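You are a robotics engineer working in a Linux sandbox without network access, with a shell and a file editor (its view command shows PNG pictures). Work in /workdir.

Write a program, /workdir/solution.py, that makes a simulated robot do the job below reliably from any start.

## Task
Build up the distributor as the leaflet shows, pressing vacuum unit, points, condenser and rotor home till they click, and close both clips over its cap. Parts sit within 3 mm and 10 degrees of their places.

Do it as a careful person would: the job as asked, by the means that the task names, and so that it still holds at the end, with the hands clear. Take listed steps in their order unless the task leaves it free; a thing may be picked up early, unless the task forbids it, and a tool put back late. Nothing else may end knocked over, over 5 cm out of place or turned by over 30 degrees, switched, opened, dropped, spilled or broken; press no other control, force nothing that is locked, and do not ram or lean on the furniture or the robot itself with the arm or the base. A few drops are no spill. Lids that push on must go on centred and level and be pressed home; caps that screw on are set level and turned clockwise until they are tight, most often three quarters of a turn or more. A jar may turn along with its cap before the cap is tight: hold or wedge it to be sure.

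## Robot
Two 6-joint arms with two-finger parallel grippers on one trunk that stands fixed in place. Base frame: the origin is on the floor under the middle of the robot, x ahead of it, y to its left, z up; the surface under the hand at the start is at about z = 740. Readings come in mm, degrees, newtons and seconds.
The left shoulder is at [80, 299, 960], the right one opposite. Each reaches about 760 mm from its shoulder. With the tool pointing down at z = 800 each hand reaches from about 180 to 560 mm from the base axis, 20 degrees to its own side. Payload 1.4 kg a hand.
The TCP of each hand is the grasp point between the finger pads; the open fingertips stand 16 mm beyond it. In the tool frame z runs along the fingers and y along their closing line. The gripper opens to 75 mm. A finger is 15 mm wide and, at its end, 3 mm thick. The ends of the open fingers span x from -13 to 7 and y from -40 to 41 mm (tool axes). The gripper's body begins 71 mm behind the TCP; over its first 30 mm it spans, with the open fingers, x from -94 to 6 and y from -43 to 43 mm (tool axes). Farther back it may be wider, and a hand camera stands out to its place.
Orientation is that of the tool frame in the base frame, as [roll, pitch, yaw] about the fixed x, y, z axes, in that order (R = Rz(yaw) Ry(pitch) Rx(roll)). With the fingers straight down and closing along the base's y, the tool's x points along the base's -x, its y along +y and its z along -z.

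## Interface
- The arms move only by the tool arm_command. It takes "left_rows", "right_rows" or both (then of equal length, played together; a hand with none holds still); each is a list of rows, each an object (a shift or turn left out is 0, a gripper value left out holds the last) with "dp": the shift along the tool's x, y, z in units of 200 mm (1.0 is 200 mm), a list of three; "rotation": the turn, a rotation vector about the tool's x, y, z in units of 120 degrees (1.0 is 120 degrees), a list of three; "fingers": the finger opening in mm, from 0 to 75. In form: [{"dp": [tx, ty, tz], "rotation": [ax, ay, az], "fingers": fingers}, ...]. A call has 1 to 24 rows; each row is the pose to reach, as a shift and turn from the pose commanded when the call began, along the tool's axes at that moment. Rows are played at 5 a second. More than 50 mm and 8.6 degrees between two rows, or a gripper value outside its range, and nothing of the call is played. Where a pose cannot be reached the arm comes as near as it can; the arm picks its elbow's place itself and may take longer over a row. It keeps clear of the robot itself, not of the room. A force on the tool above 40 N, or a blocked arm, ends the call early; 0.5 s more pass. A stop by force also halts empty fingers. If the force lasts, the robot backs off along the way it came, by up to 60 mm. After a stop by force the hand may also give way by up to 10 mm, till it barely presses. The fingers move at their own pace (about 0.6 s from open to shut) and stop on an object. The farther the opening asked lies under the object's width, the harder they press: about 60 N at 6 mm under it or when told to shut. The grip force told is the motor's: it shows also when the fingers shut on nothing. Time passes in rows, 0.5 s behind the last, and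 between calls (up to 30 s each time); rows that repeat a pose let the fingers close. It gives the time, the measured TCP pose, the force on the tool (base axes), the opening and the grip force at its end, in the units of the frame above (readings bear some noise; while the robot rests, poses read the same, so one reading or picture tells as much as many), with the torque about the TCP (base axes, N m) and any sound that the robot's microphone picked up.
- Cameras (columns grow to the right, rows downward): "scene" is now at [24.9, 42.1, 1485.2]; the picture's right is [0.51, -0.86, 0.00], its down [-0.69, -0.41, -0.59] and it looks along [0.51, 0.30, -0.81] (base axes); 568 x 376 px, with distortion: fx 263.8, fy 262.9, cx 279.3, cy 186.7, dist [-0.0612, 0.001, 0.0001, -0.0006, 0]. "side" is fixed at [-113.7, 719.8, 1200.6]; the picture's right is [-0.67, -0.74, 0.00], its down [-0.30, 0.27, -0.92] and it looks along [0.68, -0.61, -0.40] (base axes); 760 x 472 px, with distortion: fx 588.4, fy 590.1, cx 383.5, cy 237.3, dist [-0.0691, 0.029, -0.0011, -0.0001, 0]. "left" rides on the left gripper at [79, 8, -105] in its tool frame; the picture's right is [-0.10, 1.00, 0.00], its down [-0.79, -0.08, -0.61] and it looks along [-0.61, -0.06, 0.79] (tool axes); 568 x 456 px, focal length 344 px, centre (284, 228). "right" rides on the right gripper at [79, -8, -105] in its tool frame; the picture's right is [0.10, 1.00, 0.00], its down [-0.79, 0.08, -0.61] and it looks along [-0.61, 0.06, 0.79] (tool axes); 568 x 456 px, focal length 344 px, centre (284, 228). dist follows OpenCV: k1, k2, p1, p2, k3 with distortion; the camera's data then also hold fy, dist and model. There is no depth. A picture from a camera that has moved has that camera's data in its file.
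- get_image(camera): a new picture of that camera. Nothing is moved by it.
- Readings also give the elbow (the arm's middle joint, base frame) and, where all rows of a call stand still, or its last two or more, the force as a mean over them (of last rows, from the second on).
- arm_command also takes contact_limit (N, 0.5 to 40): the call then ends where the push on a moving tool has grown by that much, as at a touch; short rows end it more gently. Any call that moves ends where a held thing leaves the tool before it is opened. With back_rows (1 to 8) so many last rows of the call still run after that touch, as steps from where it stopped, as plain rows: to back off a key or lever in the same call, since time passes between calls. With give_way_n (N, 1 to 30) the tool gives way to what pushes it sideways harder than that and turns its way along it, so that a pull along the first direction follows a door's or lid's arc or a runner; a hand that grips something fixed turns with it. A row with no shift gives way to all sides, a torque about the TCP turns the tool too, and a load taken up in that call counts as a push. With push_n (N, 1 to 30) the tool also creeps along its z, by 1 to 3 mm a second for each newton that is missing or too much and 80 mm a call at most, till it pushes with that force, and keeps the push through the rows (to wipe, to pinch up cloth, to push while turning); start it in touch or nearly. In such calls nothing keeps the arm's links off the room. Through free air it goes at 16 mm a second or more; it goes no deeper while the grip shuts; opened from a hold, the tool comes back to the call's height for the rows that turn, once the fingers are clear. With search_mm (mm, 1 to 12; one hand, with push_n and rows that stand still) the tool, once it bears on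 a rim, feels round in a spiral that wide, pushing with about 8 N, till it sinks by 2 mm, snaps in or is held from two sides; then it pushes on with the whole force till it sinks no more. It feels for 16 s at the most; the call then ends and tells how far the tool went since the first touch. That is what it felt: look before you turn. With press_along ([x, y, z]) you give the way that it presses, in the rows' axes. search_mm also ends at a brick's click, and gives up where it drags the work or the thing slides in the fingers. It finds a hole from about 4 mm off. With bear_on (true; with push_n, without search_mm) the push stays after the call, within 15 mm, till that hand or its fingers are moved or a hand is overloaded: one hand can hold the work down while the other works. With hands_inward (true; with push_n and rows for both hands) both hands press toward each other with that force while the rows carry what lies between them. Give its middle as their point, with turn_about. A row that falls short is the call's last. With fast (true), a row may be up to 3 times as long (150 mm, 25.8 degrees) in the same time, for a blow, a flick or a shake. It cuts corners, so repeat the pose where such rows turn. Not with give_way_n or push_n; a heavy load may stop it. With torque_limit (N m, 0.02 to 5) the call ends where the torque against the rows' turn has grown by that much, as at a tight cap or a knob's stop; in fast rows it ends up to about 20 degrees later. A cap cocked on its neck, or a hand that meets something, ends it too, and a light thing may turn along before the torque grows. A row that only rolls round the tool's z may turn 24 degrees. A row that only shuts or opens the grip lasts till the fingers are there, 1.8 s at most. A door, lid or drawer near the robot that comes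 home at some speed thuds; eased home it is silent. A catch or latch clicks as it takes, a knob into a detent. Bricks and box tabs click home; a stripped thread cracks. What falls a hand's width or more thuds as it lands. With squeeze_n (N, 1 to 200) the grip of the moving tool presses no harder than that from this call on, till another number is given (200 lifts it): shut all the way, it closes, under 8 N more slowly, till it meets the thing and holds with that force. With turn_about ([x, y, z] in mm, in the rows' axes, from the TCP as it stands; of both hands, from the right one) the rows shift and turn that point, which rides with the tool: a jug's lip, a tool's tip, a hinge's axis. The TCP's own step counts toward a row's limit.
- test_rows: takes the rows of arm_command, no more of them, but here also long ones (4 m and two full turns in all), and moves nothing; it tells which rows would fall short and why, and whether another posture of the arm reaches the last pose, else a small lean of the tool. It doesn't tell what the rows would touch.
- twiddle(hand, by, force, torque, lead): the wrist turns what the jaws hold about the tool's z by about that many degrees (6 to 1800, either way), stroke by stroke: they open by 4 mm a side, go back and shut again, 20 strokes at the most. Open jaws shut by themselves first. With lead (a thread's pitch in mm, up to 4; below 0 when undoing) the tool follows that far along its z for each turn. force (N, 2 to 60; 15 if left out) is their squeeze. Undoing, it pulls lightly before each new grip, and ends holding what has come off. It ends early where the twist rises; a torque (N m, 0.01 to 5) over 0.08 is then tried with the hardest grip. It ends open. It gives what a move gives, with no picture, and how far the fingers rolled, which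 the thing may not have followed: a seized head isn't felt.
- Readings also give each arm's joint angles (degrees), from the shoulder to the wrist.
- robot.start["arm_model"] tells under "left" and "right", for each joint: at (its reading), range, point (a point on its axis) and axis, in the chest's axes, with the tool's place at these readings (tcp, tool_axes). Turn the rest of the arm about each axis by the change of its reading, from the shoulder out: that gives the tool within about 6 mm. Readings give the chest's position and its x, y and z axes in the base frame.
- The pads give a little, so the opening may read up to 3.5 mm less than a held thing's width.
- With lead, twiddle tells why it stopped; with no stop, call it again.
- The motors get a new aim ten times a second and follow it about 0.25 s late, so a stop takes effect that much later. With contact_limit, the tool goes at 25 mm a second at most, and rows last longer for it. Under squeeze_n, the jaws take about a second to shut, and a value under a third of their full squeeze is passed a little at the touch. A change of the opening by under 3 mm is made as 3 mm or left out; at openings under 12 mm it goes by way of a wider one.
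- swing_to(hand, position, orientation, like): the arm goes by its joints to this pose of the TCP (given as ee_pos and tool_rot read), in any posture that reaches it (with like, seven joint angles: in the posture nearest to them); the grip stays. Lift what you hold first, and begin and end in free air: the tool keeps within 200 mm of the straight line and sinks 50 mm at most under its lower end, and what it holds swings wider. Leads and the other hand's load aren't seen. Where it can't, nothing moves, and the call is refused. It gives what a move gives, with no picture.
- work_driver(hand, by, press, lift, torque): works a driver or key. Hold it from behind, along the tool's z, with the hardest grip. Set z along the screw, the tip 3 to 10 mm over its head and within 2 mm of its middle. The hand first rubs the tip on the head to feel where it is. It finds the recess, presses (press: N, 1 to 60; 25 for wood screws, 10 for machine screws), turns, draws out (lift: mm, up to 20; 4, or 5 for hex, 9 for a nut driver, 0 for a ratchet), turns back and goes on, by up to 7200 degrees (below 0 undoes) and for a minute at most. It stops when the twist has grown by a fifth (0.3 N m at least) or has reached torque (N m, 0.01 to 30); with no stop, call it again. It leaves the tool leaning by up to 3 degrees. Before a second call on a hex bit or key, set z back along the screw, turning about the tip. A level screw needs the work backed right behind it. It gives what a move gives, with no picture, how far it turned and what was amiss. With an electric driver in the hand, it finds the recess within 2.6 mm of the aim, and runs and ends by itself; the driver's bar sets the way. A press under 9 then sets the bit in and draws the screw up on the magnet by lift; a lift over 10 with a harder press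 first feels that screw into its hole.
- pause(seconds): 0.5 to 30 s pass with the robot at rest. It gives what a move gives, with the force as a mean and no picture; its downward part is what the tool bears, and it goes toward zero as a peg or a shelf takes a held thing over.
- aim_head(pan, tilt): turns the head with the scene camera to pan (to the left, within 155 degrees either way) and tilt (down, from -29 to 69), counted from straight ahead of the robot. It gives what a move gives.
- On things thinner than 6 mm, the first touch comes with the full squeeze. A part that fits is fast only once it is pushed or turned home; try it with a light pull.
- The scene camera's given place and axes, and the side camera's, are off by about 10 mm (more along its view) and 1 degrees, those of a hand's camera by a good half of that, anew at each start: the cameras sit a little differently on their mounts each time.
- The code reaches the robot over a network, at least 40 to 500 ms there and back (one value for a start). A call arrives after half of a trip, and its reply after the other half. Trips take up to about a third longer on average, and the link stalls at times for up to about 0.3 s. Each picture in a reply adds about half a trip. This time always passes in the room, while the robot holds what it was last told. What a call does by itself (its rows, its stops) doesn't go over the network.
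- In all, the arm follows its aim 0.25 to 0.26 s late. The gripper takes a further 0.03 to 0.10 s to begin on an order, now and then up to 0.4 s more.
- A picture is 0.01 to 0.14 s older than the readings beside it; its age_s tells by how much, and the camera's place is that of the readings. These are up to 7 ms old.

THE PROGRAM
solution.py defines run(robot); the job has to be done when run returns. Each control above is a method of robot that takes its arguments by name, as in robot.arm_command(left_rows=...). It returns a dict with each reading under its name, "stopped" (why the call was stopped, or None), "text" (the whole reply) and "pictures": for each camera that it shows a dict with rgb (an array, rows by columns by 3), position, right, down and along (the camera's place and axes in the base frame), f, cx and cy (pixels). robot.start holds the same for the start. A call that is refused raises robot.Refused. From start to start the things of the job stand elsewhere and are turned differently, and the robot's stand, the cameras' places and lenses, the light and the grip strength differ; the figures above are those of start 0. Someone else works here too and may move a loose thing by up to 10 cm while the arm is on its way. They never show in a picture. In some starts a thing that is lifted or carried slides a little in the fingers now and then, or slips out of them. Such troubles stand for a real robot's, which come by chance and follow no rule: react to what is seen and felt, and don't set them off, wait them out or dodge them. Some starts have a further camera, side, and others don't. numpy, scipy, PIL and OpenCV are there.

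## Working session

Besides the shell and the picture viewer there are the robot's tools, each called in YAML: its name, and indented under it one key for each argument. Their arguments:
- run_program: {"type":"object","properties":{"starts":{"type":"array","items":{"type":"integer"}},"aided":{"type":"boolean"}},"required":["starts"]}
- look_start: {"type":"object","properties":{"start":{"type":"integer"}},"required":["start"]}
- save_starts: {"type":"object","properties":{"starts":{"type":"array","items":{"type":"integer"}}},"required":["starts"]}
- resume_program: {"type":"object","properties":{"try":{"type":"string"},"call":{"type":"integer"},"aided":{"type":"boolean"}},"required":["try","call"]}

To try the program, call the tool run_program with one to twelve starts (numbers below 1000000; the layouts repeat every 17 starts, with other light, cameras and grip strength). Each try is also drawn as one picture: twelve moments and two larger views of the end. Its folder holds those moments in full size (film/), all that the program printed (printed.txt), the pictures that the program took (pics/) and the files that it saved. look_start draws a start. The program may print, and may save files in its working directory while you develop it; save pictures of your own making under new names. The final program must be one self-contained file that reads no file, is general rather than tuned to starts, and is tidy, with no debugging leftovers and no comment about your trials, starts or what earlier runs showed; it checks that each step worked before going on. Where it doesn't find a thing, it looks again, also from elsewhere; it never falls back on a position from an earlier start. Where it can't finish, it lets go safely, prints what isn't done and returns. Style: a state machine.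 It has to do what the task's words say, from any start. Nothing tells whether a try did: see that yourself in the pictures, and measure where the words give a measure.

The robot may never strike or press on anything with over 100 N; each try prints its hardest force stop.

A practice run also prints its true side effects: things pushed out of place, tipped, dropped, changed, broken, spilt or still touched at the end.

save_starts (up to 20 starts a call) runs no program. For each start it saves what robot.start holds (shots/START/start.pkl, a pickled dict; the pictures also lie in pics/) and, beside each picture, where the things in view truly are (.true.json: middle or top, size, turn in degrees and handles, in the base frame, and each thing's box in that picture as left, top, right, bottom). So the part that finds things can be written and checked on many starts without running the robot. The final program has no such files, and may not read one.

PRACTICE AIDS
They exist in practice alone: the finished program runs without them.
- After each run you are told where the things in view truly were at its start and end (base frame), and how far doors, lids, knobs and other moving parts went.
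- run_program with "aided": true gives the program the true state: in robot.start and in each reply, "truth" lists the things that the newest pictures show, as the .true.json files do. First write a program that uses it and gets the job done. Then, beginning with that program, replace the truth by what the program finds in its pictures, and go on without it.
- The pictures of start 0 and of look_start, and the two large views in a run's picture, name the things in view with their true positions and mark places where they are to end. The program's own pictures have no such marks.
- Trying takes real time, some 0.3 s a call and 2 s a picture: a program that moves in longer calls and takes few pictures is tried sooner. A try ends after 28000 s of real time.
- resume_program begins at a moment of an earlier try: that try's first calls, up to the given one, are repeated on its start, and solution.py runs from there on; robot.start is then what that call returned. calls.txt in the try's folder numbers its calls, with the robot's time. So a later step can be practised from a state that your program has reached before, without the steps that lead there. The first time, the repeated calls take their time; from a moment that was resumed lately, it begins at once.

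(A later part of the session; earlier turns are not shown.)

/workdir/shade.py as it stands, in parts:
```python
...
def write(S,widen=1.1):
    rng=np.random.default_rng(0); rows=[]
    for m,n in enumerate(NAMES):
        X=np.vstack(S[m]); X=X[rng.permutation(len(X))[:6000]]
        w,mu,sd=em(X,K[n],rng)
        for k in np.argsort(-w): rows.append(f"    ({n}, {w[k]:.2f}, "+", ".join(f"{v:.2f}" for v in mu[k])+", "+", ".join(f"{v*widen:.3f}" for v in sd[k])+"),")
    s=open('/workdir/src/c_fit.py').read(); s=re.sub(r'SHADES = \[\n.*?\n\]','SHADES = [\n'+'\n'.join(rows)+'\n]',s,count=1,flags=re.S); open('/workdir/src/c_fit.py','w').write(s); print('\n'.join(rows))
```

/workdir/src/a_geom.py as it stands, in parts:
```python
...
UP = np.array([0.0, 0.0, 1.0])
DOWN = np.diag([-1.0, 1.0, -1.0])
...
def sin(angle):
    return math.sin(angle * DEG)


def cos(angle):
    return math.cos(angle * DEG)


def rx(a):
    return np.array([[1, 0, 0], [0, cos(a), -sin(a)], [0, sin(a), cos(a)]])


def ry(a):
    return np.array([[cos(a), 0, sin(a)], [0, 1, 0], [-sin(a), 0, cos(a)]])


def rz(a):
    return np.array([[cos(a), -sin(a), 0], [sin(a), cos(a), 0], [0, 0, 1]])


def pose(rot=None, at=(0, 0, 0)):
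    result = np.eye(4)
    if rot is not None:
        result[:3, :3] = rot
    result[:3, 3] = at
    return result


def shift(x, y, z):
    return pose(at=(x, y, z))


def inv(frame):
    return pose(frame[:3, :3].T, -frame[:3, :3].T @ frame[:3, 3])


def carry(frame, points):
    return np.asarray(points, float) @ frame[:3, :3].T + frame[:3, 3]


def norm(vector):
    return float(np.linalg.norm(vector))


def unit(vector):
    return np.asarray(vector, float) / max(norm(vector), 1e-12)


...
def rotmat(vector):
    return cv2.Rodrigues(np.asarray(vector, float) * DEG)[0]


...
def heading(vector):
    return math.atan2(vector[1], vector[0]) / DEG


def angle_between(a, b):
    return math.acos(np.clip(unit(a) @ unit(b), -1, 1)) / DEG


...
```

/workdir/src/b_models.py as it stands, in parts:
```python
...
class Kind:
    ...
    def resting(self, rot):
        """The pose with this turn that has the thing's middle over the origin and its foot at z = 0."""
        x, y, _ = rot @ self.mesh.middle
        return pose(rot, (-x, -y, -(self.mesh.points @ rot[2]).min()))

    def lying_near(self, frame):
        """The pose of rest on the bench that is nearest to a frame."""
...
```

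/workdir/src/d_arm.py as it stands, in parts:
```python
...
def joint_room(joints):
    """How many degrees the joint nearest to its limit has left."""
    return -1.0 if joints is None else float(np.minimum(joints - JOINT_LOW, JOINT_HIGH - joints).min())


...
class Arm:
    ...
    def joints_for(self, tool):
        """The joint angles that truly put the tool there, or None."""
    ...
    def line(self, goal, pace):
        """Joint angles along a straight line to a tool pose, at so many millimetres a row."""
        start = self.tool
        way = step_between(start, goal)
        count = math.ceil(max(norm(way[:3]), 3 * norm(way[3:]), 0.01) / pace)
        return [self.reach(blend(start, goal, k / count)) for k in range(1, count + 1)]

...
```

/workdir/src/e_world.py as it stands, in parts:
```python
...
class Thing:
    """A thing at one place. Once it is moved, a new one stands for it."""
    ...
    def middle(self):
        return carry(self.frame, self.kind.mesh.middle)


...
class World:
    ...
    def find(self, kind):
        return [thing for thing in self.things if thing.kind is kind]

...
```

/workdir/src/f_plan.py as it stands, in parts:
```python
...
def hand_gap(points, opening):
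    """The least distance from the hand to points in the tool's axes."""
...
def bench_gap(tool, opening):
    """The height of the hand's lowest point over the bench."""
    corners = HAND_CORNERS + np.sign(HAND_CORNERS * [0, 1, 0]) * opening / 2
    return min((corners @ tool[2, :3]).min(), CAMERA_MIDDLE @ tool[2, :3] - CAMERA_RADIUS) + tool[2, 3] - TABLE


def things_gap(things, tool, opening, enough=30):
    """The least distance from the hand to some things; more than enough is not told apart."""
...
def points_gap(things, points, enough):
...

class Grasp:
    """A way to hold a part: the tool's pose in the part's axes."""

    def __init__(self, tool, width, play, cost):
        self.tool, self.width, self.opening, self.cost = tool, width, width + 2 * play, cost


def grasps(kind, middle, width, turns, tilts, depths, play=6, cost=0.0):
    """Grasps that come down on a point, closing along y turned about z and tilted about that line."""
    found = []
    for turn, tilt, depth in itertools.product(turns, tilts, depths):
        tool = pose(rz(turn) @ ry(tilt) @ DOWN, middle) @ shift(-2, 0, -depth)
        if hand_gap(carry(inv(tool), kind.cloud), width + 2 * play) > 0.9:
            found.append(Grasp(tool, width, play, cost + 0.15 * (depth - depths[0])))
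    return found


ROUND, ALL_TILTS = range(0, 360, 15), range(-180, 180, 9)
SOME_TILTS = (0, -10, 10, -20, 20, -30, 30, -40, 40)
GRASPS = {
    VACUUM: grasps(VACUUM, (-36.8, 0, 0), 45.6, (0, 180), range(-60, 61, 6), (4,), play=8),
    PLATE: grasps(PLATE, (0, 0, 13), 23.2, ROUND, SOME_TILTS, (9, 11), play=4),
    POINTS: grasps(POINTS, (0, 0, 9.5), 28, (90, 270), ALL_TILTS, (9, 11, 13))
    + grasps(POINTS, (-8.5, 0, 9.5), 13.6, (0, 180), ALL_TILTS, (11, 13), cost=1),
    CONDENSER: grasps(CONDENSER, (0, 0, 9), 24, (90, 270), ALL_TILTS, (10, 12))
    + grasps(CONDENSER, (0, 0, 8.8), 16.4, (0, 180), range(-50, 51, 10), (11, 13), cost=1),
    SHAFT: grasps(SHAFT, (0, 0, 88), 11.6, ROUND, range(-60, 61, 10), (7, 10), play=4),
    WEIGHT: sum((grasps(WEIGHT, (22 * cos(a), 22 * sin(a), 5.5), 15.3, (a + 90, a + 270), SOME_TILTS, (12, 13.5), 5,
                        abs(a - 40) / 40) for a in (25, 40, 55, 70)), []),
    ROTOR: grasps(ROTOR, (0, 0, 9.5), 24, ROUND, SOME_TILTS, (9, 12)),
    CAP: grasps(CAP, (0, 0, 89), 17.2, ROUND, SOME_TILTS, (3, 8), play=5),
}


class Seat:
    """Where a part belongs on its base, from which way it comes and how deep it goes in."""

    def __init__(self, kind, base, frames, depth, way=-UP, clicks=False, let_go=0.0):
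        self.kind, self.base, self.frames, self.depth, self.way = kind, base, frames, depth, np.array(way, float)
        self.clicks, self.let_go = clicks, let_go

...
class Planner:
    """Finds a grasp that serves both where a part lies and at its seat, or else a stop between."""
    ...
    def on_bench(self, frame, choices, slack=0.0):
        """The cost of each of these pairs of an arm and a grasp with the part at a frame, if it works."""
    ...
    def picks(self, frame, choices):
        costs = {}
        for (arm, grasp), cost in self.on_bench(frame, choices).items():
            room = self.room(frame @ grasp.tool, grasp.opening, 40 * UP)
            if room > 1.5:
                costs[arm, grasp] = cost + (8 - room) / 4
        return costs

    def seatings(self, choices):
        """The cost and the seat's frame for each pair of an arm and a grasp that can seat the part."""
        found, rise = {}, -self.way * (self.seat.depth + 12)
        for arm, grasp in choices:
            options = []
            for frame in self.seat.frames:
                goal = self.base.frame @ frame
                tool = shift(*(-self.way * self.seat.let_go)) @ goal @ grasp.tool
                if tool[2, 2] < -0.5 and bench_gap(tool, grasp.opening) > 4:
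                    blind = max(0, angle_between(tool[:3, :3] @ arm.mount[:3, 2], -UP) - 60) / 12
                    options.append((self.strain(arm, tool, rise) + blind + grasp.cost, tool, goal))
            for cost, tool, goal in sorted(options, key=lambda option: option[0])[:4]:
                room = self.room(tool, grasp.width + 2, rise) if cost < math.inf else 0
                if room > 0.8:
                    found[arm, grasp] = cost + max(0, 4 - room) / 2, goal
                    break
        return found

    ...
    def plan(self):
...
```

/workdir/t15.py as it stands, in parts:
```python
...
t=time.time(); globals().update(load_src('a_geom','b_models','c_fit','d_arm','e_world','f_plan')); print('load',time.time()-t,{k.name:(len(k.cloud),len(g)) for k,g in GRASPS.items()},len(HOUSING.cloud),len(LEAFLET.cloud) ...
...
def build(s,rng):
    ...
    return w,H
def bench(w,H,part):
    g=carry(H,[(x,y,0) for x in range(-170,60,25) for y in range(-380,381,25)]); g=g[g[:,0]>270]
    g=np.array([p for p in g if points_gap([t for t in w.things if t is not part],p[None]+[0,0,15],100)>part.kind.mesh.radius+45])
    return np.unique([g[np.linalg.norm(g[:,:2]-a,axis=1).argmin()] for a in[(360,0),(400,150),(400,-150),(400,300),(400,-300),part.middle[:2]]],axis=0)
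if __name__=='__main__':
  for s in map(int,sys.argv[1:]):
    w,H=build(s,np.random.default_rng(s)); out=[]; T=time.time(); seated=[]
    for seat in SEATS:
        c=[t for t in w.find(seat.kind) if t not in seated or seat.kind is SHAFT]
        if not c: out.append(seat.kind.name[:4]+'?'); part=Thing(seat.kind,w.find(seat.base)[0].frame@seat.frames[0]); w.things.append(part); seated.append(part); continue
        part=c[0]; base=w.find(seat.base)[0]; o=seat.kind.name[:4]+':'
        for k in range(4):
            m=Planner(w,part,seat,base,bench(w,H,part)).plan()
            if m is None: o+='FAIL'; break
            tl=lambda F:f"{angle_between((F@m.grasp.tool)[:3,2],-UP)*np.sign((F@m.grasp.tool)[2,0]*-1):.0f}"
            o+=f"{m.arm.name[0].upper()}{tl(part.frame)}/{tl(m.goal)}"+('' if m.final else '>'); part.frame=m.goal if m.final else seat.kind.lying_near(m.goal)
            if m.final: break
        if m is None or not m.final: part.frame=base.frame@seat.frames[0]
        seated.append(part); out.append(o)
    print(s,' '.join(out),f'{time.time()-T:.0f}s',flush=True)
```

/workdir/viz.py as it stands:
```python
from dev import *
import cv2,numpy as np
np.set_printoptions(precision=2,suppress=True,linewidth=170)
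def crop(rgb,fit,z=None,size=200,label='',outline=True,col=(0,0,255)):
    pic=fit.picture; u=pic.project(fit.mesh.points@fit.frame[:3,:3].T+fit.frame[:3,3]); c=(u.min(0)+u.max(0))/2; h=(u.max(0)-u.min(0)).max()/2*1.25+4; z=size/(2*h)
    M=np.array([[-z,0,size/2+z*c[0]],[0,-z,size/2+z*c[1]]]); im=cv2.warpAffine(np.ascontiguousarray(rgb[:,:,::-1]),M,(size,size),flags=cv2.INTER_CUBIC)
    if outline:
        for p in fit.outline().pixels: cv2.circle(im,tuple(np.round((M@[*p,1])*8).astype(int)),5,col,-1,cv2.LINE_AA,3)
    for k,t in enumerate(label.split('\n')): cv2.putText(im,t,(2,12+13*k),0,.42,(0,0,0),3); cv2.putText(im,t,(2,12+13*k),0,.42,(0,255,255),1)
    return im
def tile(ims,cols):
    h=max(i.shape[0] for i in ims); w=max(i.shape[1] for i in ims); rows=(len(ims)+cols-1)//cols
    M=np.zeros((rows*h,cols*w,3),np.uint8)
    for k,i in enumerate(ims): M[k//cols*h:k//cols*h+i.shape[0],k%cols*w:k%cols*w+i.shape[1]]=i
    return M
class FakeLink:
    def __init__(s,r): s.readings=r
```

```bash
cd /workdir && sed -i 's/,100)>part.kind.mesh.radius+45/,200)>part.kind.mesh.radius+35/' t15.py && (python3 t15.py 0 1 2 3 4 5 6 7 8 > /tmp/a.txt 2>&1 & python3 t15.py 9 10 11 12 13 14 15 16 > /tmp/b.txt 2>&1; wait); cat /tmp/a.txt /tmp/b.txt
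```

```text
load 1.2728228569030762 {'vacuum unit': (1703, 42), 'plate': (2039, 108), 'points': (622, 400), 'condenser': (736, 204), 'shaft': (1800, 457), 'weight': (621, 90), 'rotor': (987, 190), 'cap': (4013, 406)} 4012 2018
0 vacu:L24/24 plat:L0/0 poin:L36/-30>L0/0 cond:L0/0>L0/0>L0/0>L0/0> shaf:L-5/60 shaf:L0/0 weig:L10/10 weig:FAIL roto:L10/10 cap:L-10/-10 11s
1 vacu:L24/24 plat:L30/30 poin:FAIL cond:L0/0>R0/0>R0/0>R0/0> shaf:FAIL shaf:L0/0 weig:L20/20 weig:FAIL roto:L10/10 cap:L40/40 9s
2 vacu:L24/24 plat:L-10/-10 poin:R-27/39>R-0/0 cond:L-9/-9>L0/0>L0/0>L0/0> shaf:R35/-30 shaf:R10/10 weig:FAIL weig:R20/20 roto:R0/0 cap:R10/10 13s
3 vacu:R24/24 plat:R0/0 poin:FAIL cond:FAIL shaf:R15/-50 shaf:R0/0 weig:R10/10>R0/0 weig:FAIL roto:R0/0 cap:R0/0 5s
4 vacu:L24/24 plat:L0/0 poin:L36/-30>L-0/0 cond:L10/10>L0/0>L0/0>L0/0> shaf:R35/-30 shaf:L20/20 weig:R0/0>L0/0 weig:R10/10>L0/0 roto:L0/0 cap:R30/30 13s
5 vacu:L24/24 plat:L0/0 poin:L18/18>R-27/39>L0/0 cond:L0/0>L0/0>L0/0>L0/0> shaf:L-5/60 shaf:L0/0 weig:L0/0 weig:L20/20 roto:FAIL cap:R30/30>L-10/-10 14s
6 vacu:L30/30 plat:L0/0 poin:FAIL cond:L0/0>L0/0>L0/0>L0/0> shaf:L-5/60 shaf:L0/0 weig:L0/0 weig:L10/10 roto:L0/0 cap:L-10/-10 10s
7 vacu:L24/24 plat:L0/0 poin:L9/9>L0/0>L0/0>L0/0> cond:L20/20>L0/0>L0/0>L0/0> shaf:L25/-40 shaf:L10/10 weig:L0/0 weig:L0/0 roto:L30/30 cap:R40/40>L10/10 14s
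8 vacu:L24/24 plat:L0/0 poin:L0/0>R27/-39>L0/0 cond:L0/0>L0/0>L0/0>L0/0> shaf:L35/-30 shaf:L0/0 weig:FAIL weig:L10/10 roto:R20/20 cap:R20/20 14s
load 1.2949047088623047 {'vacuum unit': (1703, 42), 'plate': (2039, 108), 'points': (622, 400), 'condenser': (736, 204), 'shaft': (1800, 457), 'weight': (621, 90), 'rotor': (987, 190), 'cap': (4013, 406)} 4012 2018
9 vacu:L24/24 plat:FAIL poin:L36/-30>L9/9>L9/9>L9/9> cond:L9/9>R0/0>R0/0>R0/0> shaf:L-10/-10 shaf:L20/20 weig:L0/0 weig:L10/10 roto:R40/40 cap:L-10/-10 14s
10 vacu:L24/24 plat:L10/10 poin:L36/-30>L9/9 cond:L0/0>R0/0>R0/0>R0/0> shaf:R-5/60 shaf:L20/20 weig:L20/20 weig:FAIL roto:L0/0 cap:R40/40 10s
11 vacu:L24/24 plat:L0/0 poin:L36/-30>L-0/0 cond:L0/0>L0/0>L0/0>L0/0> shaf:FAIL shaf:L0/0 weig:L10/10 weig:L10/10 roto:L0/0 cap:L40/40 11s
12 vacu:L24/24 plat:L0/0 poin:FAIL cond:L18/18>L0/0>L0/0>L0/0> shaf:FAIL shaf:L0/0 weig:R0/0 weig:L0/0 roto:R0/0 cap:R0/0 12s
13 vacu:L0/0>L0/0>L0/0>L0/0> plat:L0/0 poin:FAIL cond:L0/0>L0/0>L0/0>L0/0> shaf:L15/-50 shaf:L10/10 weig:R20/20 weig:L0/0 roto:R-20/-20 cap:L10/10 15s
14 vacu:R24/24 plat:R40/40 poin:R-18/48>R-0/0 cond:R0/0>R0/0>R0/0>R0/0> shaf:R25/-40 shaf:R0/0 weig:R10/10 weig:R0/0 roto:R0/0 cap:R0/0 10s
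15 vacu:L24/24 plat:L0/0 poin:L9/9>L36/-30>L-0/0 cond:L0/0>R0/0>R0/0>R0/0> shaf:L25/-40 shaf:L-10/-10 weig:R0/0>L0/0 weig:L0/0 roto:R40/40 cap:R40/40 11s
16 vacu:L24/24 plat:L30/30>L0/0 poin:L36/-30>L-0/0 cond:L0/0>L0/0>L0/0>L0/0> shaf:L35/-30 shaf:L10/10 weig:L0/0 weig:L0/0 roto:L0/0 cap:R-10/-10>L10/10 15s
```

```bash
cd /workdir && sed -i 's/grasps(CONDENSER, (0, 0, 9), 24/grasps(CONDENSER, (0, 0, 10), 24/; s/if room > 0.8:/if room > 0.3:/' src/f_plan.py && python3 - <<'E'
s=open('/workdir/t15.py').read()
s=s.replace("if m is None: o+='FAIL'; break","""if m is None:
                o+='FAIL'; ch=list(itertools.product(w.arms,GRASPS[part.kind])); ob=P.on_bench(part.frame,ch)
                print('   ',s,part.kind.name,part.middle,carry(inv(H),part.middle),'yaw',heading(part.frame[:,0]),heading(part.frame[:,2]),'dist',[round(norm((part.middle-a.foot)[:2])) for a in w.arms],'reach',len(ob),'room',len(P.picks(part.frame,ch)),'seat',len(P.seatings(ch)),[(t.kind.name,round(max(things_gap([t],part.frame@g.tool,g.opening) for a,g in ob))) for t in P.others if ob and min(things_gap([t],part.frame@g.tool,g.opening) for a,g in ob)<1.5]); break""").replace("m=Planner(w,part,seat,base,bench(w,H,part)).plan()","P=Planner(w,part,seat,base,bench(w,H,part)); m=P.plan()")
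open('/workdir/t15.py','w').write(s)
E
(python3 t15.py 0 1 2 3 4 5 6 7 8 > /tmp/a.txt 2>&1 & python3 t15.py 9 10 11 12 13 14 15 16 > /tmp/b.txt 2>&1; wait); cat /tmp/a.txt /tmp/b.txt | grep -v ^load
```

```text
    0 weight [571.   90.  744.3] [ 58.  -85.    4.3] yaw -10.0 0.0 dist [552, 643] reach 3 room 0 seat 26 [('housing', -5), ('clip', 0), ('plate', -7), ('shaft', -25), ('weight', -11), ('vacuum unit', 22), ('points', 14), ('condenser', -8)]
0 vacu:L24/24 plat:L0/0 poin:L36/-30>L0/0 cond:L0/0 shaf:L-5/60 shaf:L0/0 weig:L10/10 weig:FAIL roto:L10/10 cap:L-10/-10 7s
    1 points [427. 166. 747.] [-86.  -9.   7.] yaw -98.00000000000003 171.99999999999997 dist [391, 593] reach 12 room 0 seat 18 [('housing', 30), ('clip', 30), ('plate', 30), ('vacuum unit', 18), ('rotor', 25)]
    1 shaft [433.    30.   762.55] [ -80.   -145.     22.55] yaw 1.9999999999999996 2.0 dist [460, 498] reach 0 room 0 seat 542 []
    1 weight [544.   66.  744.3] [  31.  -109.     4.3] yaw 132.0 0.0 dist [538, 607] reach 4 room 0 seat 26 [('housing', -4), ('clip', -4), ('plate', -7), ('shaft', 0), ('weight', 7), ('points', 21), ('condenser', -1)]
1 vacu:L24/24 plat:L30/30 poin:FAIL cond:L0/0 shaf:FAIL shaf:L0/0 weig:L20/20 weig:FAIL roto:L10/10 cap:L40/40 9s
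    2 weight [378.  -79.  744.3] [-85.   -4.    4.3] yaw 79.0 0.0 dist [495, 387] reach 39 room 0 seat 21 [('housing', 29), ('clip', 30), ('plate', 30), ('shaft', 26), ('vacuum unit', 9), ('points', 30), ('condenser', 30)]
2 vacu:L24/24 plat:L-10/-10 poin:R-27/39>R-0/0 cond:L27/27 shaf:R35/-30 shaf:R10/10 weig:FAIL weig:R20/20 roto:R0/0 cap:R10/10 8s
    3 points [ 724. -183.  747.] [ 78.49 257.39   7.  ] yaw 14.999999999999998 -75.0 dist [821, 674] reach 0 room 0 seat 10 []
    3 condenser [ 694.   -261.    748.45] [112.43 181.02   8.45] yaw 70.0 0.0 dist [847, 635] reach 3 room 0 seat 16 [('clip', -3)]
    3 weight [ 418.  -291.   744.3] [-61.52 -35.36   4.3 ] yaw 76.0 0.0 dist [691, 358] reach 16 room 0 seat 23 [('housing', 1), ('clip', 30), ('clip', 28), ('plate', 15), ('shaft', 25), ('weight', 26), ('vacuum unit', 30), ('points', 30), ('condenser', 21)]
3 vacu:R24/24 plat:R0/0 poin:FAIL cond:FAIL shaf:R15/-50 shaf:R0/0 weig:R10/10>R0/0 weig:FAIL roto:R0/0 cap:R0/0 6s
4 vacu:L24/24 plat:L0/0 poin:L36/-30>L-0/0 cond:L10/10 shaf:R35/-30 shaf:L20/20 weig:R0/0>L0/0 weig:R10/10>L0/0 roto:L0/0 cap:R30/30 8s
    5 rotor [619.   120.   748.95] [106.   -55.     8.95] yaw -78.0 0.0 dist [587, 699] reach 13 room 0 seat 98 [('housing', 0), ('clip', 30), ('plate', 8), ('shaft', 7), ('weight', 30), ('weight', 13), ('vacuum unit', 30), ('points', 24), ('condenser', 30)]
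5 vacu:L24/24 plat:L0/0 poin:L18/18>R-27/39>L0/0 cond:L0/0 shaf:L-5/60 shaf:L0/0 weig:L0/0 weig:L20/20 roto:FAIL cap:R30/30>L-10/-10 10s
    6 points [436. 281. 747.] [-77.  56.   7.] yaw -77.0 -167.00000000000003 dist [376, 692] reach 10 room 0 seat 19 [('housing', 13), ('clip', 30), ('plate', 22), ('vacuum unit', 1)]
6 vacu:L30/30 plat:L0/0 poin:FAIL cond:L0/0 shaf:L-5/60 shaf:L0/0 weig:L0/0 weig:L10/10 roto:L0/0 cap:L-10/-10 5s
7 vacu:L24/24 plat:L0/0 poin:L9/9>L0/0>L0/0>L0/0> cond:L30/30 shaf:L25/-40 shaf:L10/10 weig:L0/0 weig:L0/0 roto:L30/30 cap:R40/40>L10/10 9s
    8 weight [525.    6.  744.3] [112.  -69.    4.3] yaw 177.0 0.0 dist [550, 557] reach 5 room 0 seat 62 [('housing', -1), ('plate', 7), ('shaft', 5), ('points', 18), ('condenser', 30)]
8 vacu:L24/24 plat:L0/0 poin:L0/0>R27/-39>L0/0 cond:L0/0 shaf:L35/-30 shaf:L0/0 weig:FAIL weig:L10/10 roto:R20/20 cap:R20/20 9s
    9 plate [618.  75. 749.] [105. -50.   9.] yaw -81.0 0.0 dist [602, 672] reach 7 room 0 seat 69 [('housing', 0), ('clip', 17), ('vacuum unit', 30)]
9 vacu:L24/24 plat:FAIL poin:L36/-30>L9/9>L9/9>L9/9> cond:L9/9 shaf:L-10/-10 shaf:L20/20 weig:L0/0 weig:L10/10 roto:R40/40 cap:L-10/-10 10s
    10 weight [414.   85.  744.3] [-99.   10.    4.3] yaw 102.0 0.0 dist [414, 523] reach 36 room 0 seat 8 [('housing', 24), ('clip', 30), ('plate', 30), ('shaft', 30), ('weight', 30), ('vacuum unit', 3), ('points', 30)]
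10 vacu:L24/24 plat:L10/10 poin:L36/-30>L9/9 cond:L18/18 shaf:R-5/60 shaf:L20/20 weig:L20/20 weig:FAIL roto:L0/0 cap:R40/40 6s
    11 shaft [570.   137.   762.55] [ 57.   -88.    22.55] yaw -90.0 -90.0 dist [535, 672] reach 0 room 0 seat 505 []
11 vacu:L24/24 plat:L0/0 poin:L36/-30>L-0/0 cond:L0/0 shaf:FAIL shaf:L0/0 weig:L10/10 weig:L10/10 roto:L0/0 cap:L40/40 10s
    12 points [545. -34. 747.] [132.  -9.   7.] yaw -77.0 -167.00000000000003 dist [589, 553] reach 4 room 0 seat 16 [('housing', -8), ('clip', 14), ('plate', -7)]
    12 shaft [279.     2.   762.55] [-134.     27.     22.55] yaw 12.000000000000002 12.000000000000002 dist [370, 373] reach 11 room 0 seat 914 [('housing', -3), ('clip', 26), ('plate', 4), ('vacuum unit', 0), ('points', 3)]
12 vacu:L24/24 plat:L0/0 poin:FAIL cond:L18/18 shaf:FAIL shaf:L0/0 weig:R0/0 weig:L0/0 roto:R0/0 cap:R0/0 14s
    13 points [531.  -4. 747.] [ 68. -79.   7.] yaw 34.00000000000001 -55.99999999999999 dist [561, 556] reach 3 room 0 seat 17 [('housing', 1), ('clip', 24), ('clip', 5), ('plate', -16)]
13 vacu:L0/0>L0/0>L0/0>L0/0> plat:L0/0 poin:FAIL cond:L0/0 shaf:L15/-50 shaf:L10/10 weig:R20/20 weig:L0/0 roto:R-20/-20 cap:L10/10 8s
14 vacu:R24/24 plat:R40/40 poin:R-18/48>R-0/0 cond:R0/0 shaf:R25/-40 shaf:R0/0 weig:R10/10 weig:R0/0 roto:R0/0 cap:R0/0 6s
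15 vacu:L24/24 plat:L0/0 poin:L9/9>L36/-30>L-0/0 cond:L9/9 shaf:L25/-40 shaf:L-10/-10 weig:R0/0>L0/0 weig:L0/0 roto:R40/40 cap:R40/40 6s
16 vacu:L24/24 plat:L30/30>L0/0 poin:L36/-30>L-0/0 cond:L0/0 shaf:L35/-30 shaf:L10/10 weig:L0/0 weig:L0/0 roto:L0/0 cap:R-10/-10>L10/10 10s
```

```bash
cd /workdir && python3 - <<'E'
s=open('src/f_plan.py').read()
s=s[:s.index('class Grasp:')]
s+='''class Grasp:
    """A way to hold a part: the tool's pose in the part's axes. A firm one will do for seating it."""

    def __init__(self, tool, middle, width, play, cost=0.0, firm=True):
        self.tool, self.middle, self.width, self.play, self.cost, self.firm = tool, middle, width, play, cost, firm
        self.opening = width + 2 * play

    def skewed(self, frame):
        """Rougher grasps of the part at a frame, turned about the vertical and leaning sideways."""
        for turn, lean in itertools.product((0, -20, 20), (0, -11, 11, -21, 21)):
            if turn or lean:
                level = np.cross(frame[2, :3], self.tool[:3, 1])
                rot = rotmat(frame[2, :3] * turn) @ rotmat(unit(level) * lean)
                tool = pose(rot, self.middle) @ shift(*-self.middle) @ self.tool
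                yield Grasp(tool, self.middle, self.width, self.play + 1, self.cost + abs(turn) / 15 + abs(lean) / 8, False)


def grasps(kind, middle, width, turns, tilts, depths, play=6, cost=0.0, firm=True, axes=LEVEL):
    """Grasps that come down on a point, closing along y turned about z and tilted about that line."""
    found = []
    for turn, tilt, depth in itertools.product(turns, tilts, depths):
        tool = pose(axes @ rz(turn) @ ry(tilt) @ DOWN, middle) @ shift(-2, 0, -depth)
        if hand_gap(carry(inv(tool), kind.cloud), width + 2 * play) > 0.9:
            found.append(Grasp(tool, np.array(middle, float), width, play, cost + 0.15 * (depth - depths[0]), firm))
    return found


ROUND, HALVES, QUARTERS = range(0, 360, 15), (0, 180), (90, 270)
ALL_TILTS, SOME_TILTS = range(-180, 180, 9), (0, -10, 10, -20, 20, -30, 30, -40, 40, -48, 48)
GRASPS = {
    VACUUM: grasps(VACUUM, (-36.8, 0, 0), 45.6, HALVES, range(-72, 73, 6), (4,), play=8),
    PLATE: grasps(PLATE, (0, 0, 13), 23.2, ROUND, SOME_TILTS, (9, 11, 13), play=4),
    POINTS: grasps(POINTS, (0, 0, 9.5), 28, QUARTERS, ALL_TILTS, (9, 11, 13))
    + grasps(POINTS, (-8.5, 0, 9.5), 13.6, HALVES, ALL_TILTS, (11, 13), cost=1, firm=False)
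    + grasps(POINTS, (-8.5, 0, 8.4), 17, HALVES, ALL_TILTS, (11, 13), cost=1, firm=False, axes=rx(90)),
    CONDENSER: grasps(CONDENSER, (0, 0, 10), 24, QUARTERS, ALL_TILTS, (10, 12))
    + grasps(CONDENSER, (0, 0, 8.8), 16.4, HALVES, SOME_TILTS, (11, 13), cost=1, firm=False),
    SHAFT: grasps(SHAFT, (0, 0, 88), 11.6, ROUND, range(-60, 61, 10), (7, 10), play=4)
    + grasps(SHAFT, (0, 0, 45), 11.8, ROUND, (85, 100, 115, 130, -85, -100, -115, -130), (10,), cost=1, firm=False)
    + grasps(SHAFT, (0, 0, 88), 11.6, ROUND, (70, -70, 80, -80), (10,), play=4, cost=1, firm=False),
    WEIGHT: sum((grasps(WEIGHT, (22 * cos(a), 22 * sin(a), 5.5), 15.3, (a + 90, a + 270), SOME_TILTS, (12, 13.5), 5,
                        abs(a - 40) / 40, 15 < a < 75) for a in (10, 25, 40, 55, 70, 82)), []),
    ROTOR: grasps(ROTOR, (0, 0, 9.5), 24, ROUND, SOME_TILTS, (9, 12)),
    CAP: grasps(CAP, (0, 0, 89), 17.2, ROUND, SOME_TILTS, (3, 8), play=5),
}


class Seat:
    """Where a part belongs on its base, from which way it comes and how deep it goes in."""

    def __init__(self, kind, base, frames, depth, way=-UP, clicks=False, let_go=0.0):
        self.kind, self.base, self.frames, self.depth, self.way = kind, base, frames, depth, np.array(way, float)
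        self.clicks, self.let_go = clicks, let_go


def turns_at(place, turns):
    return [pose(rz(turn), place) for turn in turns]


SEATS = [
    Seat(VACUUM, HOUSING, [shift(-30.8, 0, 54)], 12.7, way=(1, 0, 0), clicks=True),
    Seat(PLATE, HOUSING, [shift(0, 0, 74)], 10),
    Seat(POINTS, PLATE, [shift(0, 25.5, 4)], 4.4, clicks=True),
    Seat(CONDENSER, PLATE, turns_at((0, -25.5, 4), HALVES), 4.4, clicks=True),
    Seat(SHAFT, HOUSING, turns_at((0, 0, 39.3), ROUND), 52.7),
    Seat(SHAFT, HOUSING, turns_at((0, 0, 33), HALVES), 59),
    Seat(WEIGHT, SHAFT, turns_at((0, 0, 72), (90,)), 11.3, let_go=5),
    Seat(WEIGHT, SHAFT, turns_at((0, 0, 72), (270,)), 11.3, let_go=5),
    Seat(ROTOR, SHAFT, turns_at((0, 0, 84.3), (270,)), 9.7, clicks=True),
    Seat(CAP, HOUSING, turns_at((0, 0, 78), HALVES), 6),
]


class Move:
    """A part's way from where it lies: the arm, the grasp, and its seat or a stop on the bench."""

    def __init__(self, cost, arm, grasp, goal, final):
        self.cost, self.arm, self.grasp, self.goal, self.final = cost, arm, grasp, goal, final


def cheapest(costs, count):
    return dict(sorted(costs.items(), key=lambda item: item[1])[:count])


class Planner:
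    """Finds a grasp that serves both where a part lies and at its seat, or else a stop between."""

    def __init__(self, arms, others, part, seat, base):
        self.others, self.part, self.seat, self.base = others, part, seat, base
        self.way = base[:3, :3] @ seat.way
        self.choices = list(itertools.product(arms, GRASPS[part.kind]))

    @staticmethod
    def awkwardness(arm, tool, rise):
        """The cost of a tool pose for an arm that must get there from a rise away."""
        joints = arm.joints_for(tool)
        if joint_room(joints) < 2.5 or joint_room(arm.joints_for(shift(*rise) @ tool)) < 0.5:
            return math.inf
        return (angle_between(tool[:3, 2], -UP) / 35) ** 2 + max(0, 1 - joint_room(joints) / 15) * 2

    def reachable(self, frame, choices, low=0.8):
        """The cost of those pairs of an arm and a grasp that get at the part over an empty bench."""
        costs = {}
        for arm, grasp in choices:
            tool = frame @ grasp.tool
            if tool[2, 2] < -0.6 and abs(tool[2, 1]) < 0.4 and bench_gap(tool, grasp.opening) > low:
                lean = abs(tool[2, 1])
                cost = self.awkwardness(arm, tool, 10 * UP) + grasp.cost + 5 * lean
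                if cost < math.inf and (lean < 0.2 or not grasp.firm):
                    costs[arm, grasp] = cost
        return costs

    def room(self, tool, opening, rise):
        return min(things_gap(self.others, shift(*(share * rise)) @ tool, opening, 10) for share in (0, 0.4, 1))

    def picks(self):
        """The cost of each way to pick the part up, with rough ways only where there is no good one."""
        def roomy(choices):
            costs = {}
            for (arm, grasp), cost in cheapest(self.reachable(frame, choices), 400).items():
                room = self.room(frame @ grasp.tool, grasp.opening, 40 * UP)
                if room > 2:
                    costs[arm, grasp] = cost + (10 - room) / 3
            return costs

        frame = self.part.frame
        level = [(arm, grasp) for arm, grasp in self.choices
                 if abs(frame[2] @ grasp.tool[:, 1]) < 0.2 and frame[2] @ grasp.tool[:, 2] < -0.6]
        costs = roomy(level)
        if min(costs.values(), default=math.inf) > 5:
            costs.update(roomy((arm, rough) for arm, grasp in level for rough in grasp.skewed(frame)))
        return costs

    def blindness(self, arm, tool, goal):
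        """The cost of a poor view of the seat from the camera."""
        camera = shift(*(-self.way * self.seat.depth)) @ tool @ arm.mount
        mouth = goal[:3, 3] - self.way * self.seat.depth
        _, down, along = carry(inv(camera), mouth)
        steep = angle_between(mouth - camera[:3, 3], -UP)
        return max(0, -down / along - 0.35) * 25 + max(0, steep - 60) / 10 + max(0, 18 - steep) / 4

    def seatings(self, choices, enough=12):
        """The cheapest moves by which these pairs of an arm and a grasp seat the part."""
        options, rise = [], -self.way * (self.seat.depth + 8)
        for ((arm, grasp), before), frame in itertools.product(choices.items(), self.seat.frames):
            goal = self.base @ frame
            tool = shift(*(-self.way * self.seat.let_go)) @ goal @ grasp.tool
            if grasp.firm and tool[2, 2] < -0.6 and bench_gap(tool, grasp.opening) > 4:
                cost = before + self.awkwardness(arm, tool, rise)
                if cost < math.inf:
                    options.append((Move(cost + self.blindness(arm, tool, goal), arm, grasp, goal, True), tool))
        moves = {}
        for move, tool in sorted(options, key=lambda option: option[0].cost):
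            if len(moves) < enough and (move.arm, move.grasp) not in moves:
                room = self.room(tool, move.grasp.width + 2, rise)
                if room > 0.3:
                    move.cost += max(0, 4 - room) / 2
                    moves[move.arm, move.grasp] = move
        return moves

    def stops(self, spots):
        """Frames on the bench where the part may be let go, each with the frame that it comes to rest in."""
        kind = self.part.kind
        now = kind.lying_near(self.part.frame)[:3, :3]
        ways = [(now, now)]
        if kind is SHAFT:
            ways = [(ry(65) @ rz(heading((-now[2, 0], now[2, 1]))),) * 2]
        elif kind in (POINTS, CONDENSER, ROTOR):
            for rest in (rest[:3, :3] for rest in kind.rests if abs(rest[2, :3] @ now[2]) < 0.5):
                ways.append((rest @ rotmat(unit(np.cross(now[2], rest[2])) * 24), rest))
        for spot, (held, rest), turn in itertools.product(spots, ways, range(0, 360, 30)):
            yield [pose(rz(turn), spot) @ kind.resting(rot) for rot in (held, rest)]

    def relay(self, picks, spots):
        """The move to the stop from which the seat is best reached, or None."""
        seatings = self.seatings({choice: 0 for choice in self.choices}, 60)
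        picks, best = cheapest(picks, 50), None
        for held, rest in self.stops(spots):
            puts = {choice: cost + picks[choice] for choice, cost in self.reachable(held, picks, -1).items()}
            if puts:
                onward = sorted(cost + seatings[choice].cost for choice, cost in self.reachable(rest, seatings).items())
                onward = np.mean(onward[:4]) if len(onward) > 1 else 20 + 5 * (1 - rest[2, 2]) + abs(rest[1, 3]) / 100
                for (arm, grasp), cost in cheapest(puts, 3).items():
                    if (best is None or cost + onward < best.cost) \\
                            and self.room(held @ grasp.tool, grasp.opening, 40 * UP) > 9:
                        best = Move(cost + onward, arm, grasp, held, False)
        return best

    def plan(self, picks, spots):
        """The best move for these ways to hold the part, or None."""
        move = min(self.seatings(picks).values(), key=lambda move: move.cost, default=None)
        if move is None or move.cost > 7:
            relay = self.relay(picks, spots)
            if relay and (move is None or relay.cost + 4 < move.cost):
                return relay
        return move
'''
open('src/f_plan.py','w').write(s)
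s=open('t15.py').read()
s=s[:s.index("def bench(")]+'''def bench(w,H,part):
    g=carry(H,[(x,y,0) for x in range(-170,60,25) for y in range(-380,381,25) if math.hypot(x,y)>160]); g=g[g[:,0]>270]
    g=np.array([p for p in g if points_gap([t for t in w.things if t is not part],p[None]+[0,0,15],200)>part.kind.mesh.radius+35])
    return np.unique([g[np.linalg.norm(g[:,:2]-a,axis=1).argmin()] for a in[(360,0),(400,150),(400,-150),(400,300),(400,-300),part.middle[:2]]],axis=0)
if __name__=='__main__':
  for s in map(int,sys.argv[1:]):
    w,H=build(s,np.random.default_rng(s)); out=[]; T=time.time(); seated=[]
    for seat in SEATS:
        c=[t for t in w.find(seat.kind) if t not in seated or seat.kind is SHAFT]
        if not c: out.append(seat.kind.name[:4]+'?'); part=Thing(seat.kind,w.find(seat.base)[0].frame@seat.frames[0]); w.things.append(part); seated.append(part); continue
        part=c[0]; base=w.find(seat.base)[0]; o=seat.kind.name[:4]+':'
        for k in range(4):
            P=Planner(w.arms,[t for t in w.things if t is not part],part,seat,base.frame); pk=P.picks(); ch=P.choices; ns=len(P.seatings({c:0 for c in ch})); m=P.plan(pk,bench(w,H,part)) if ns else None
            if m is None:
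                o+='FAIL'; ob=P.reachable(part.frame,ch)
                print('   ',s,part.kind.name,part.middle,carry(inv(H),part.middle),'dist',[round(norm((part.middle-a.foot)[:2])) for a in w.arms],'reach',len(ob),'room',len(pk),'seat',ns,[(t.kind.name,carry(inv(H),t.middle)[:2]) for t in P.others if t not in seated and t.kind in GRASPS and norm(t.middle-H[:3,3])<170]); break
            tl=lambda F:f"{angle_between((F@m.grasp.tool)[:3,2],-UP)*np.sign((F@m.grasp.tool)[2,0]*-1):.0f}"
            o+=f"{m.arm.name[0].upper()}{tl(part.frame)}/{tl(m.goal)}"+('' if m.grasp in GRASPS[part.kind] else '*')+(f'({m.cost:.0f})' if m.final else '>'); part.frame=m.goal if m.final else seat.kind.lying_near(m.goal)
            if m.final: break
        if m is None or not m.final: part.frame=base.frame@seat.frames[0]
        seated.append(part); out.append(o)
    print(s,' '.join(out),f'{time.time()-T:.0f}s',flush=True)
'''
open('t15.py','w').write(s)
E
(python3 t15.py 0 1 2 3 4 5 6 7 8 > /tmp/a.txt 2>&1 & python3 t15.py 9 10 11 12 13 14 15 16 > /tmp/b.txt 2>&1; wait); cat /tmp/a.txt /tmp/b.txt | grep -v ^load
```

```text
    0 weight [571.   90.  744.3] [ 58.  -85.    4.3] dist [552, 643] reach 5 room 0 seat 12 [('rotor', array([ -72., -134.]))]
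0 vacu:L24/24(2) plat:L0/0(0) poin:L36/-30>L0/0(2) cond:L0/0(1) shaf:L-15/50(13) shaf:L0/0(0) weig:L10/10(2) weig:FAIL roto:L10/10(0) cap:L-10/-10(1) 11s
    1 points [427. 166. 747.] [-86.  -9.   7.] dist [391, 593] reach 37 room 0 seat 12 [('shaft', array([ -80., -145.])), ('weight', array([  31., -109.])), ('rotor', array([-142.,  -38.]))]
1 vacu:L24/24(2) plat:L30/30(2) poin:FAIL cond:L0/0(1) shaf:L5/5>L-5/-5>L-5/-5>L-5/-5> shaf:L0/0(0) weig:L20/20(3) weig:L20/20*>L10/10(1) roto:L10/10(0) cap:R0/0>L0/0(1) 23s
2 vacu:L24/24(2) plat:L-10/-10(1) poin:R-27/39>R-0/0(2) cond:L27/27(4) shaf:R15/-50(5) shaf:R10/10(1) weig:L-10/-10*>R10/10(1) weig:R0/0(2) roto:R0/0(0) cap:R0/0(0) 11s
    3 points [ 724. -183.  747.] [ 78.49 257.39   7.  ] dist [821, 674] reach 0 room 0 seat 5 [('weight', array([106.07, -13.44])), ('weight', array([-61.52, -35.36]))]
    3 weight [ 418.  -291.   744.3] [-61.52 -35.36   4.3 ] dist [691, 358] reach 32 room 0 seat 12 []
3 vacu:R24/24(2) plat:R0/0(0) poin:FAIL cond:R45/45*>R0/0(1) shaf:R15/-50(5) shaf:R0/0(0) weig:R10/10>R0/0(1) weig:FAIL roto:R0/0(0) cap:R0/0(0) 9s
4 vacu:L24/24(2) plat:L0/0(0) poin:L36/-30>L-0/0(2) cond:L10/10>L9/9(2) shaf:R15/-50(5) shaf:R20/20(3) weig:R0/0>L0/0(2) weig:R10/10>L0/0(1) roto:R-10/-10(1) cap:R30/30(6) 12s
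    5 rotor [619.   120.   748.95] [106.   -55.     8.95] dist [587, 699] reach 17 room 0 seat 12 []
5 vacu:L24/24(2) plat:L0/0(0) poin:L18/18>L27/-39>L0/0(2) cond:L0/0(1) shaf:L-5/-5>L15/-50(6) shaf:L10/10(1) weig:L0/0(1) weig:L20/20(2) roto:FAIL cap:R30/30>L0/0(1) 15s
6 vacu:L30/30(3) plat:L0/0(0) poin:L-0/-0>R-27/39>L0/0(2) cond:L0/0(1) shaf:R-5/-5>R-5/-5>R-5/-5>R-5/-5> shaf:L0/0(0) weig:L0/0(1) weig:L10/10(1) roto:L0/0(1) cap:L-10/-10(1) 23s
7 vacu:L24/24(2) plat:L10/10(0) poin:L9/9>L36/-30>L-0/0(2) cond:L20/20>L0/0(1) shaf:L15/-50(5) shaf:L10/10(1) weig:L0/0(1) weig:L0/0(2) roto:L30/30(5) cap:R40/40>L0/0(1) 11s
8 vacu:L24/24(2) plat:L0/0(0) poin:L0/0>L-36/30>L9/9(2) cond:L0/0(1) shaf:L45/-20(4) shaf:L0/0(0) weig:L20/20>L0/0(1) weig:L0/0(1) roto:R20/20(1) cap:R-10/-10(2) 10s
9 vacu:L24/24(2) plat:R48/48*>L0/0(0) poin:L36/36>R-18/48>L0/0(2) cond:L9/9(2) shaf:L0/0(0) shaf:L0/0(1) weig:L10/10(2) weig:L10/10(1) roto:R40/40(5) cap:L0/0(1) 12s
    10 weight [414.   85.  744.3] [-99.   10.    4.3] dist [414, 523] reach 54 room 0 seat 12 []
10 vacu:L24/24(2) plat:L10/10(0) poin:L36/-30>L9/9(2) cond:L18/18(3) shaf:L-15/50(14) shaf:L-10/-10(3) weig:L-10/-10>L20/20(2) weig:FAIL roto:L-10/-10(0) cap:R20/20>L-10/-10(2) 13s
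11 vacu:L24/24(2) plat:L0/0(0) poin:L36/-30>L-0/0(2) cond:L0/0(1) shaf:L12/12*>R25/25>R-5/-5>R-5/-5> shaf:L0/0(0) weig:L10/10(2) weig:L10/10(1) roto:L0/0(0) cap:R-10/-10>L0/0(0) 25s
12 vacu:L24/24(2) plat:L0/0(0) poin:L36/-30>L27/-39>R-0/0(2) cond:L18/18(3) shaf:L-20/-20>L15/-50(5) shaf:R0/0(0) weig:R0/0(1) weig:L0/0(2) roto:R0/0(0) cap:R0/0(0) 16s
    13 vacuum unit [334.  169.  762.8] [-129.    94.    22.8] dist [304, 543] reach 22 room 18 seat 0 [('weight', array([81., 79.])), ('cap', array([-137.,  -42.])), ('points', array([ 68., -79.]))]
13 vacu:FAIL plat:L0/0(0) poin:R18/18>R-36/30>L-0/0(2) cond:L0/0(1) shaf:L15/-50(5) shaf:L0/0(0) weig:R20/20(3) weig:L20/20(4) roto:R-20/-20(3) cap:L0/0(0) 10s
14 vacu:R24/24(2) plat:R40/40>R0/0(0) poin:R-18/48>R-0/0(2) cond:R0/0(1) shaf:R15/-50(5) shaf:R0/0(0) weig:R10/10(1) weig:R0/0(1) roto:R0/0(2) cap:R0/0(0) 9s
15 vacu:L24/24(2) plat:L0/0(0) poin:L9/9>L36/-30>L-0/0(2) cond:L9/9(2) shaf:L15/-50(5) shaf:L10/10(1) weig:R0/0>L0/0(1) weig:L10/10(2) roto:R20/20>L10/10(0) cap:R0/0>L-10/-10(1) 13s
16 vacu:L24/24(2) plat:L30/30(4) poin:L36/-30>L0/0(2) cond:L0/0(1) shaf:L45/-20(4) shaf:L10/10(1) weig:L0/0(1) weig:L0/0(1) roto:L0/0(0) cap:R-10/-10>L0/0(1) 10s
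```

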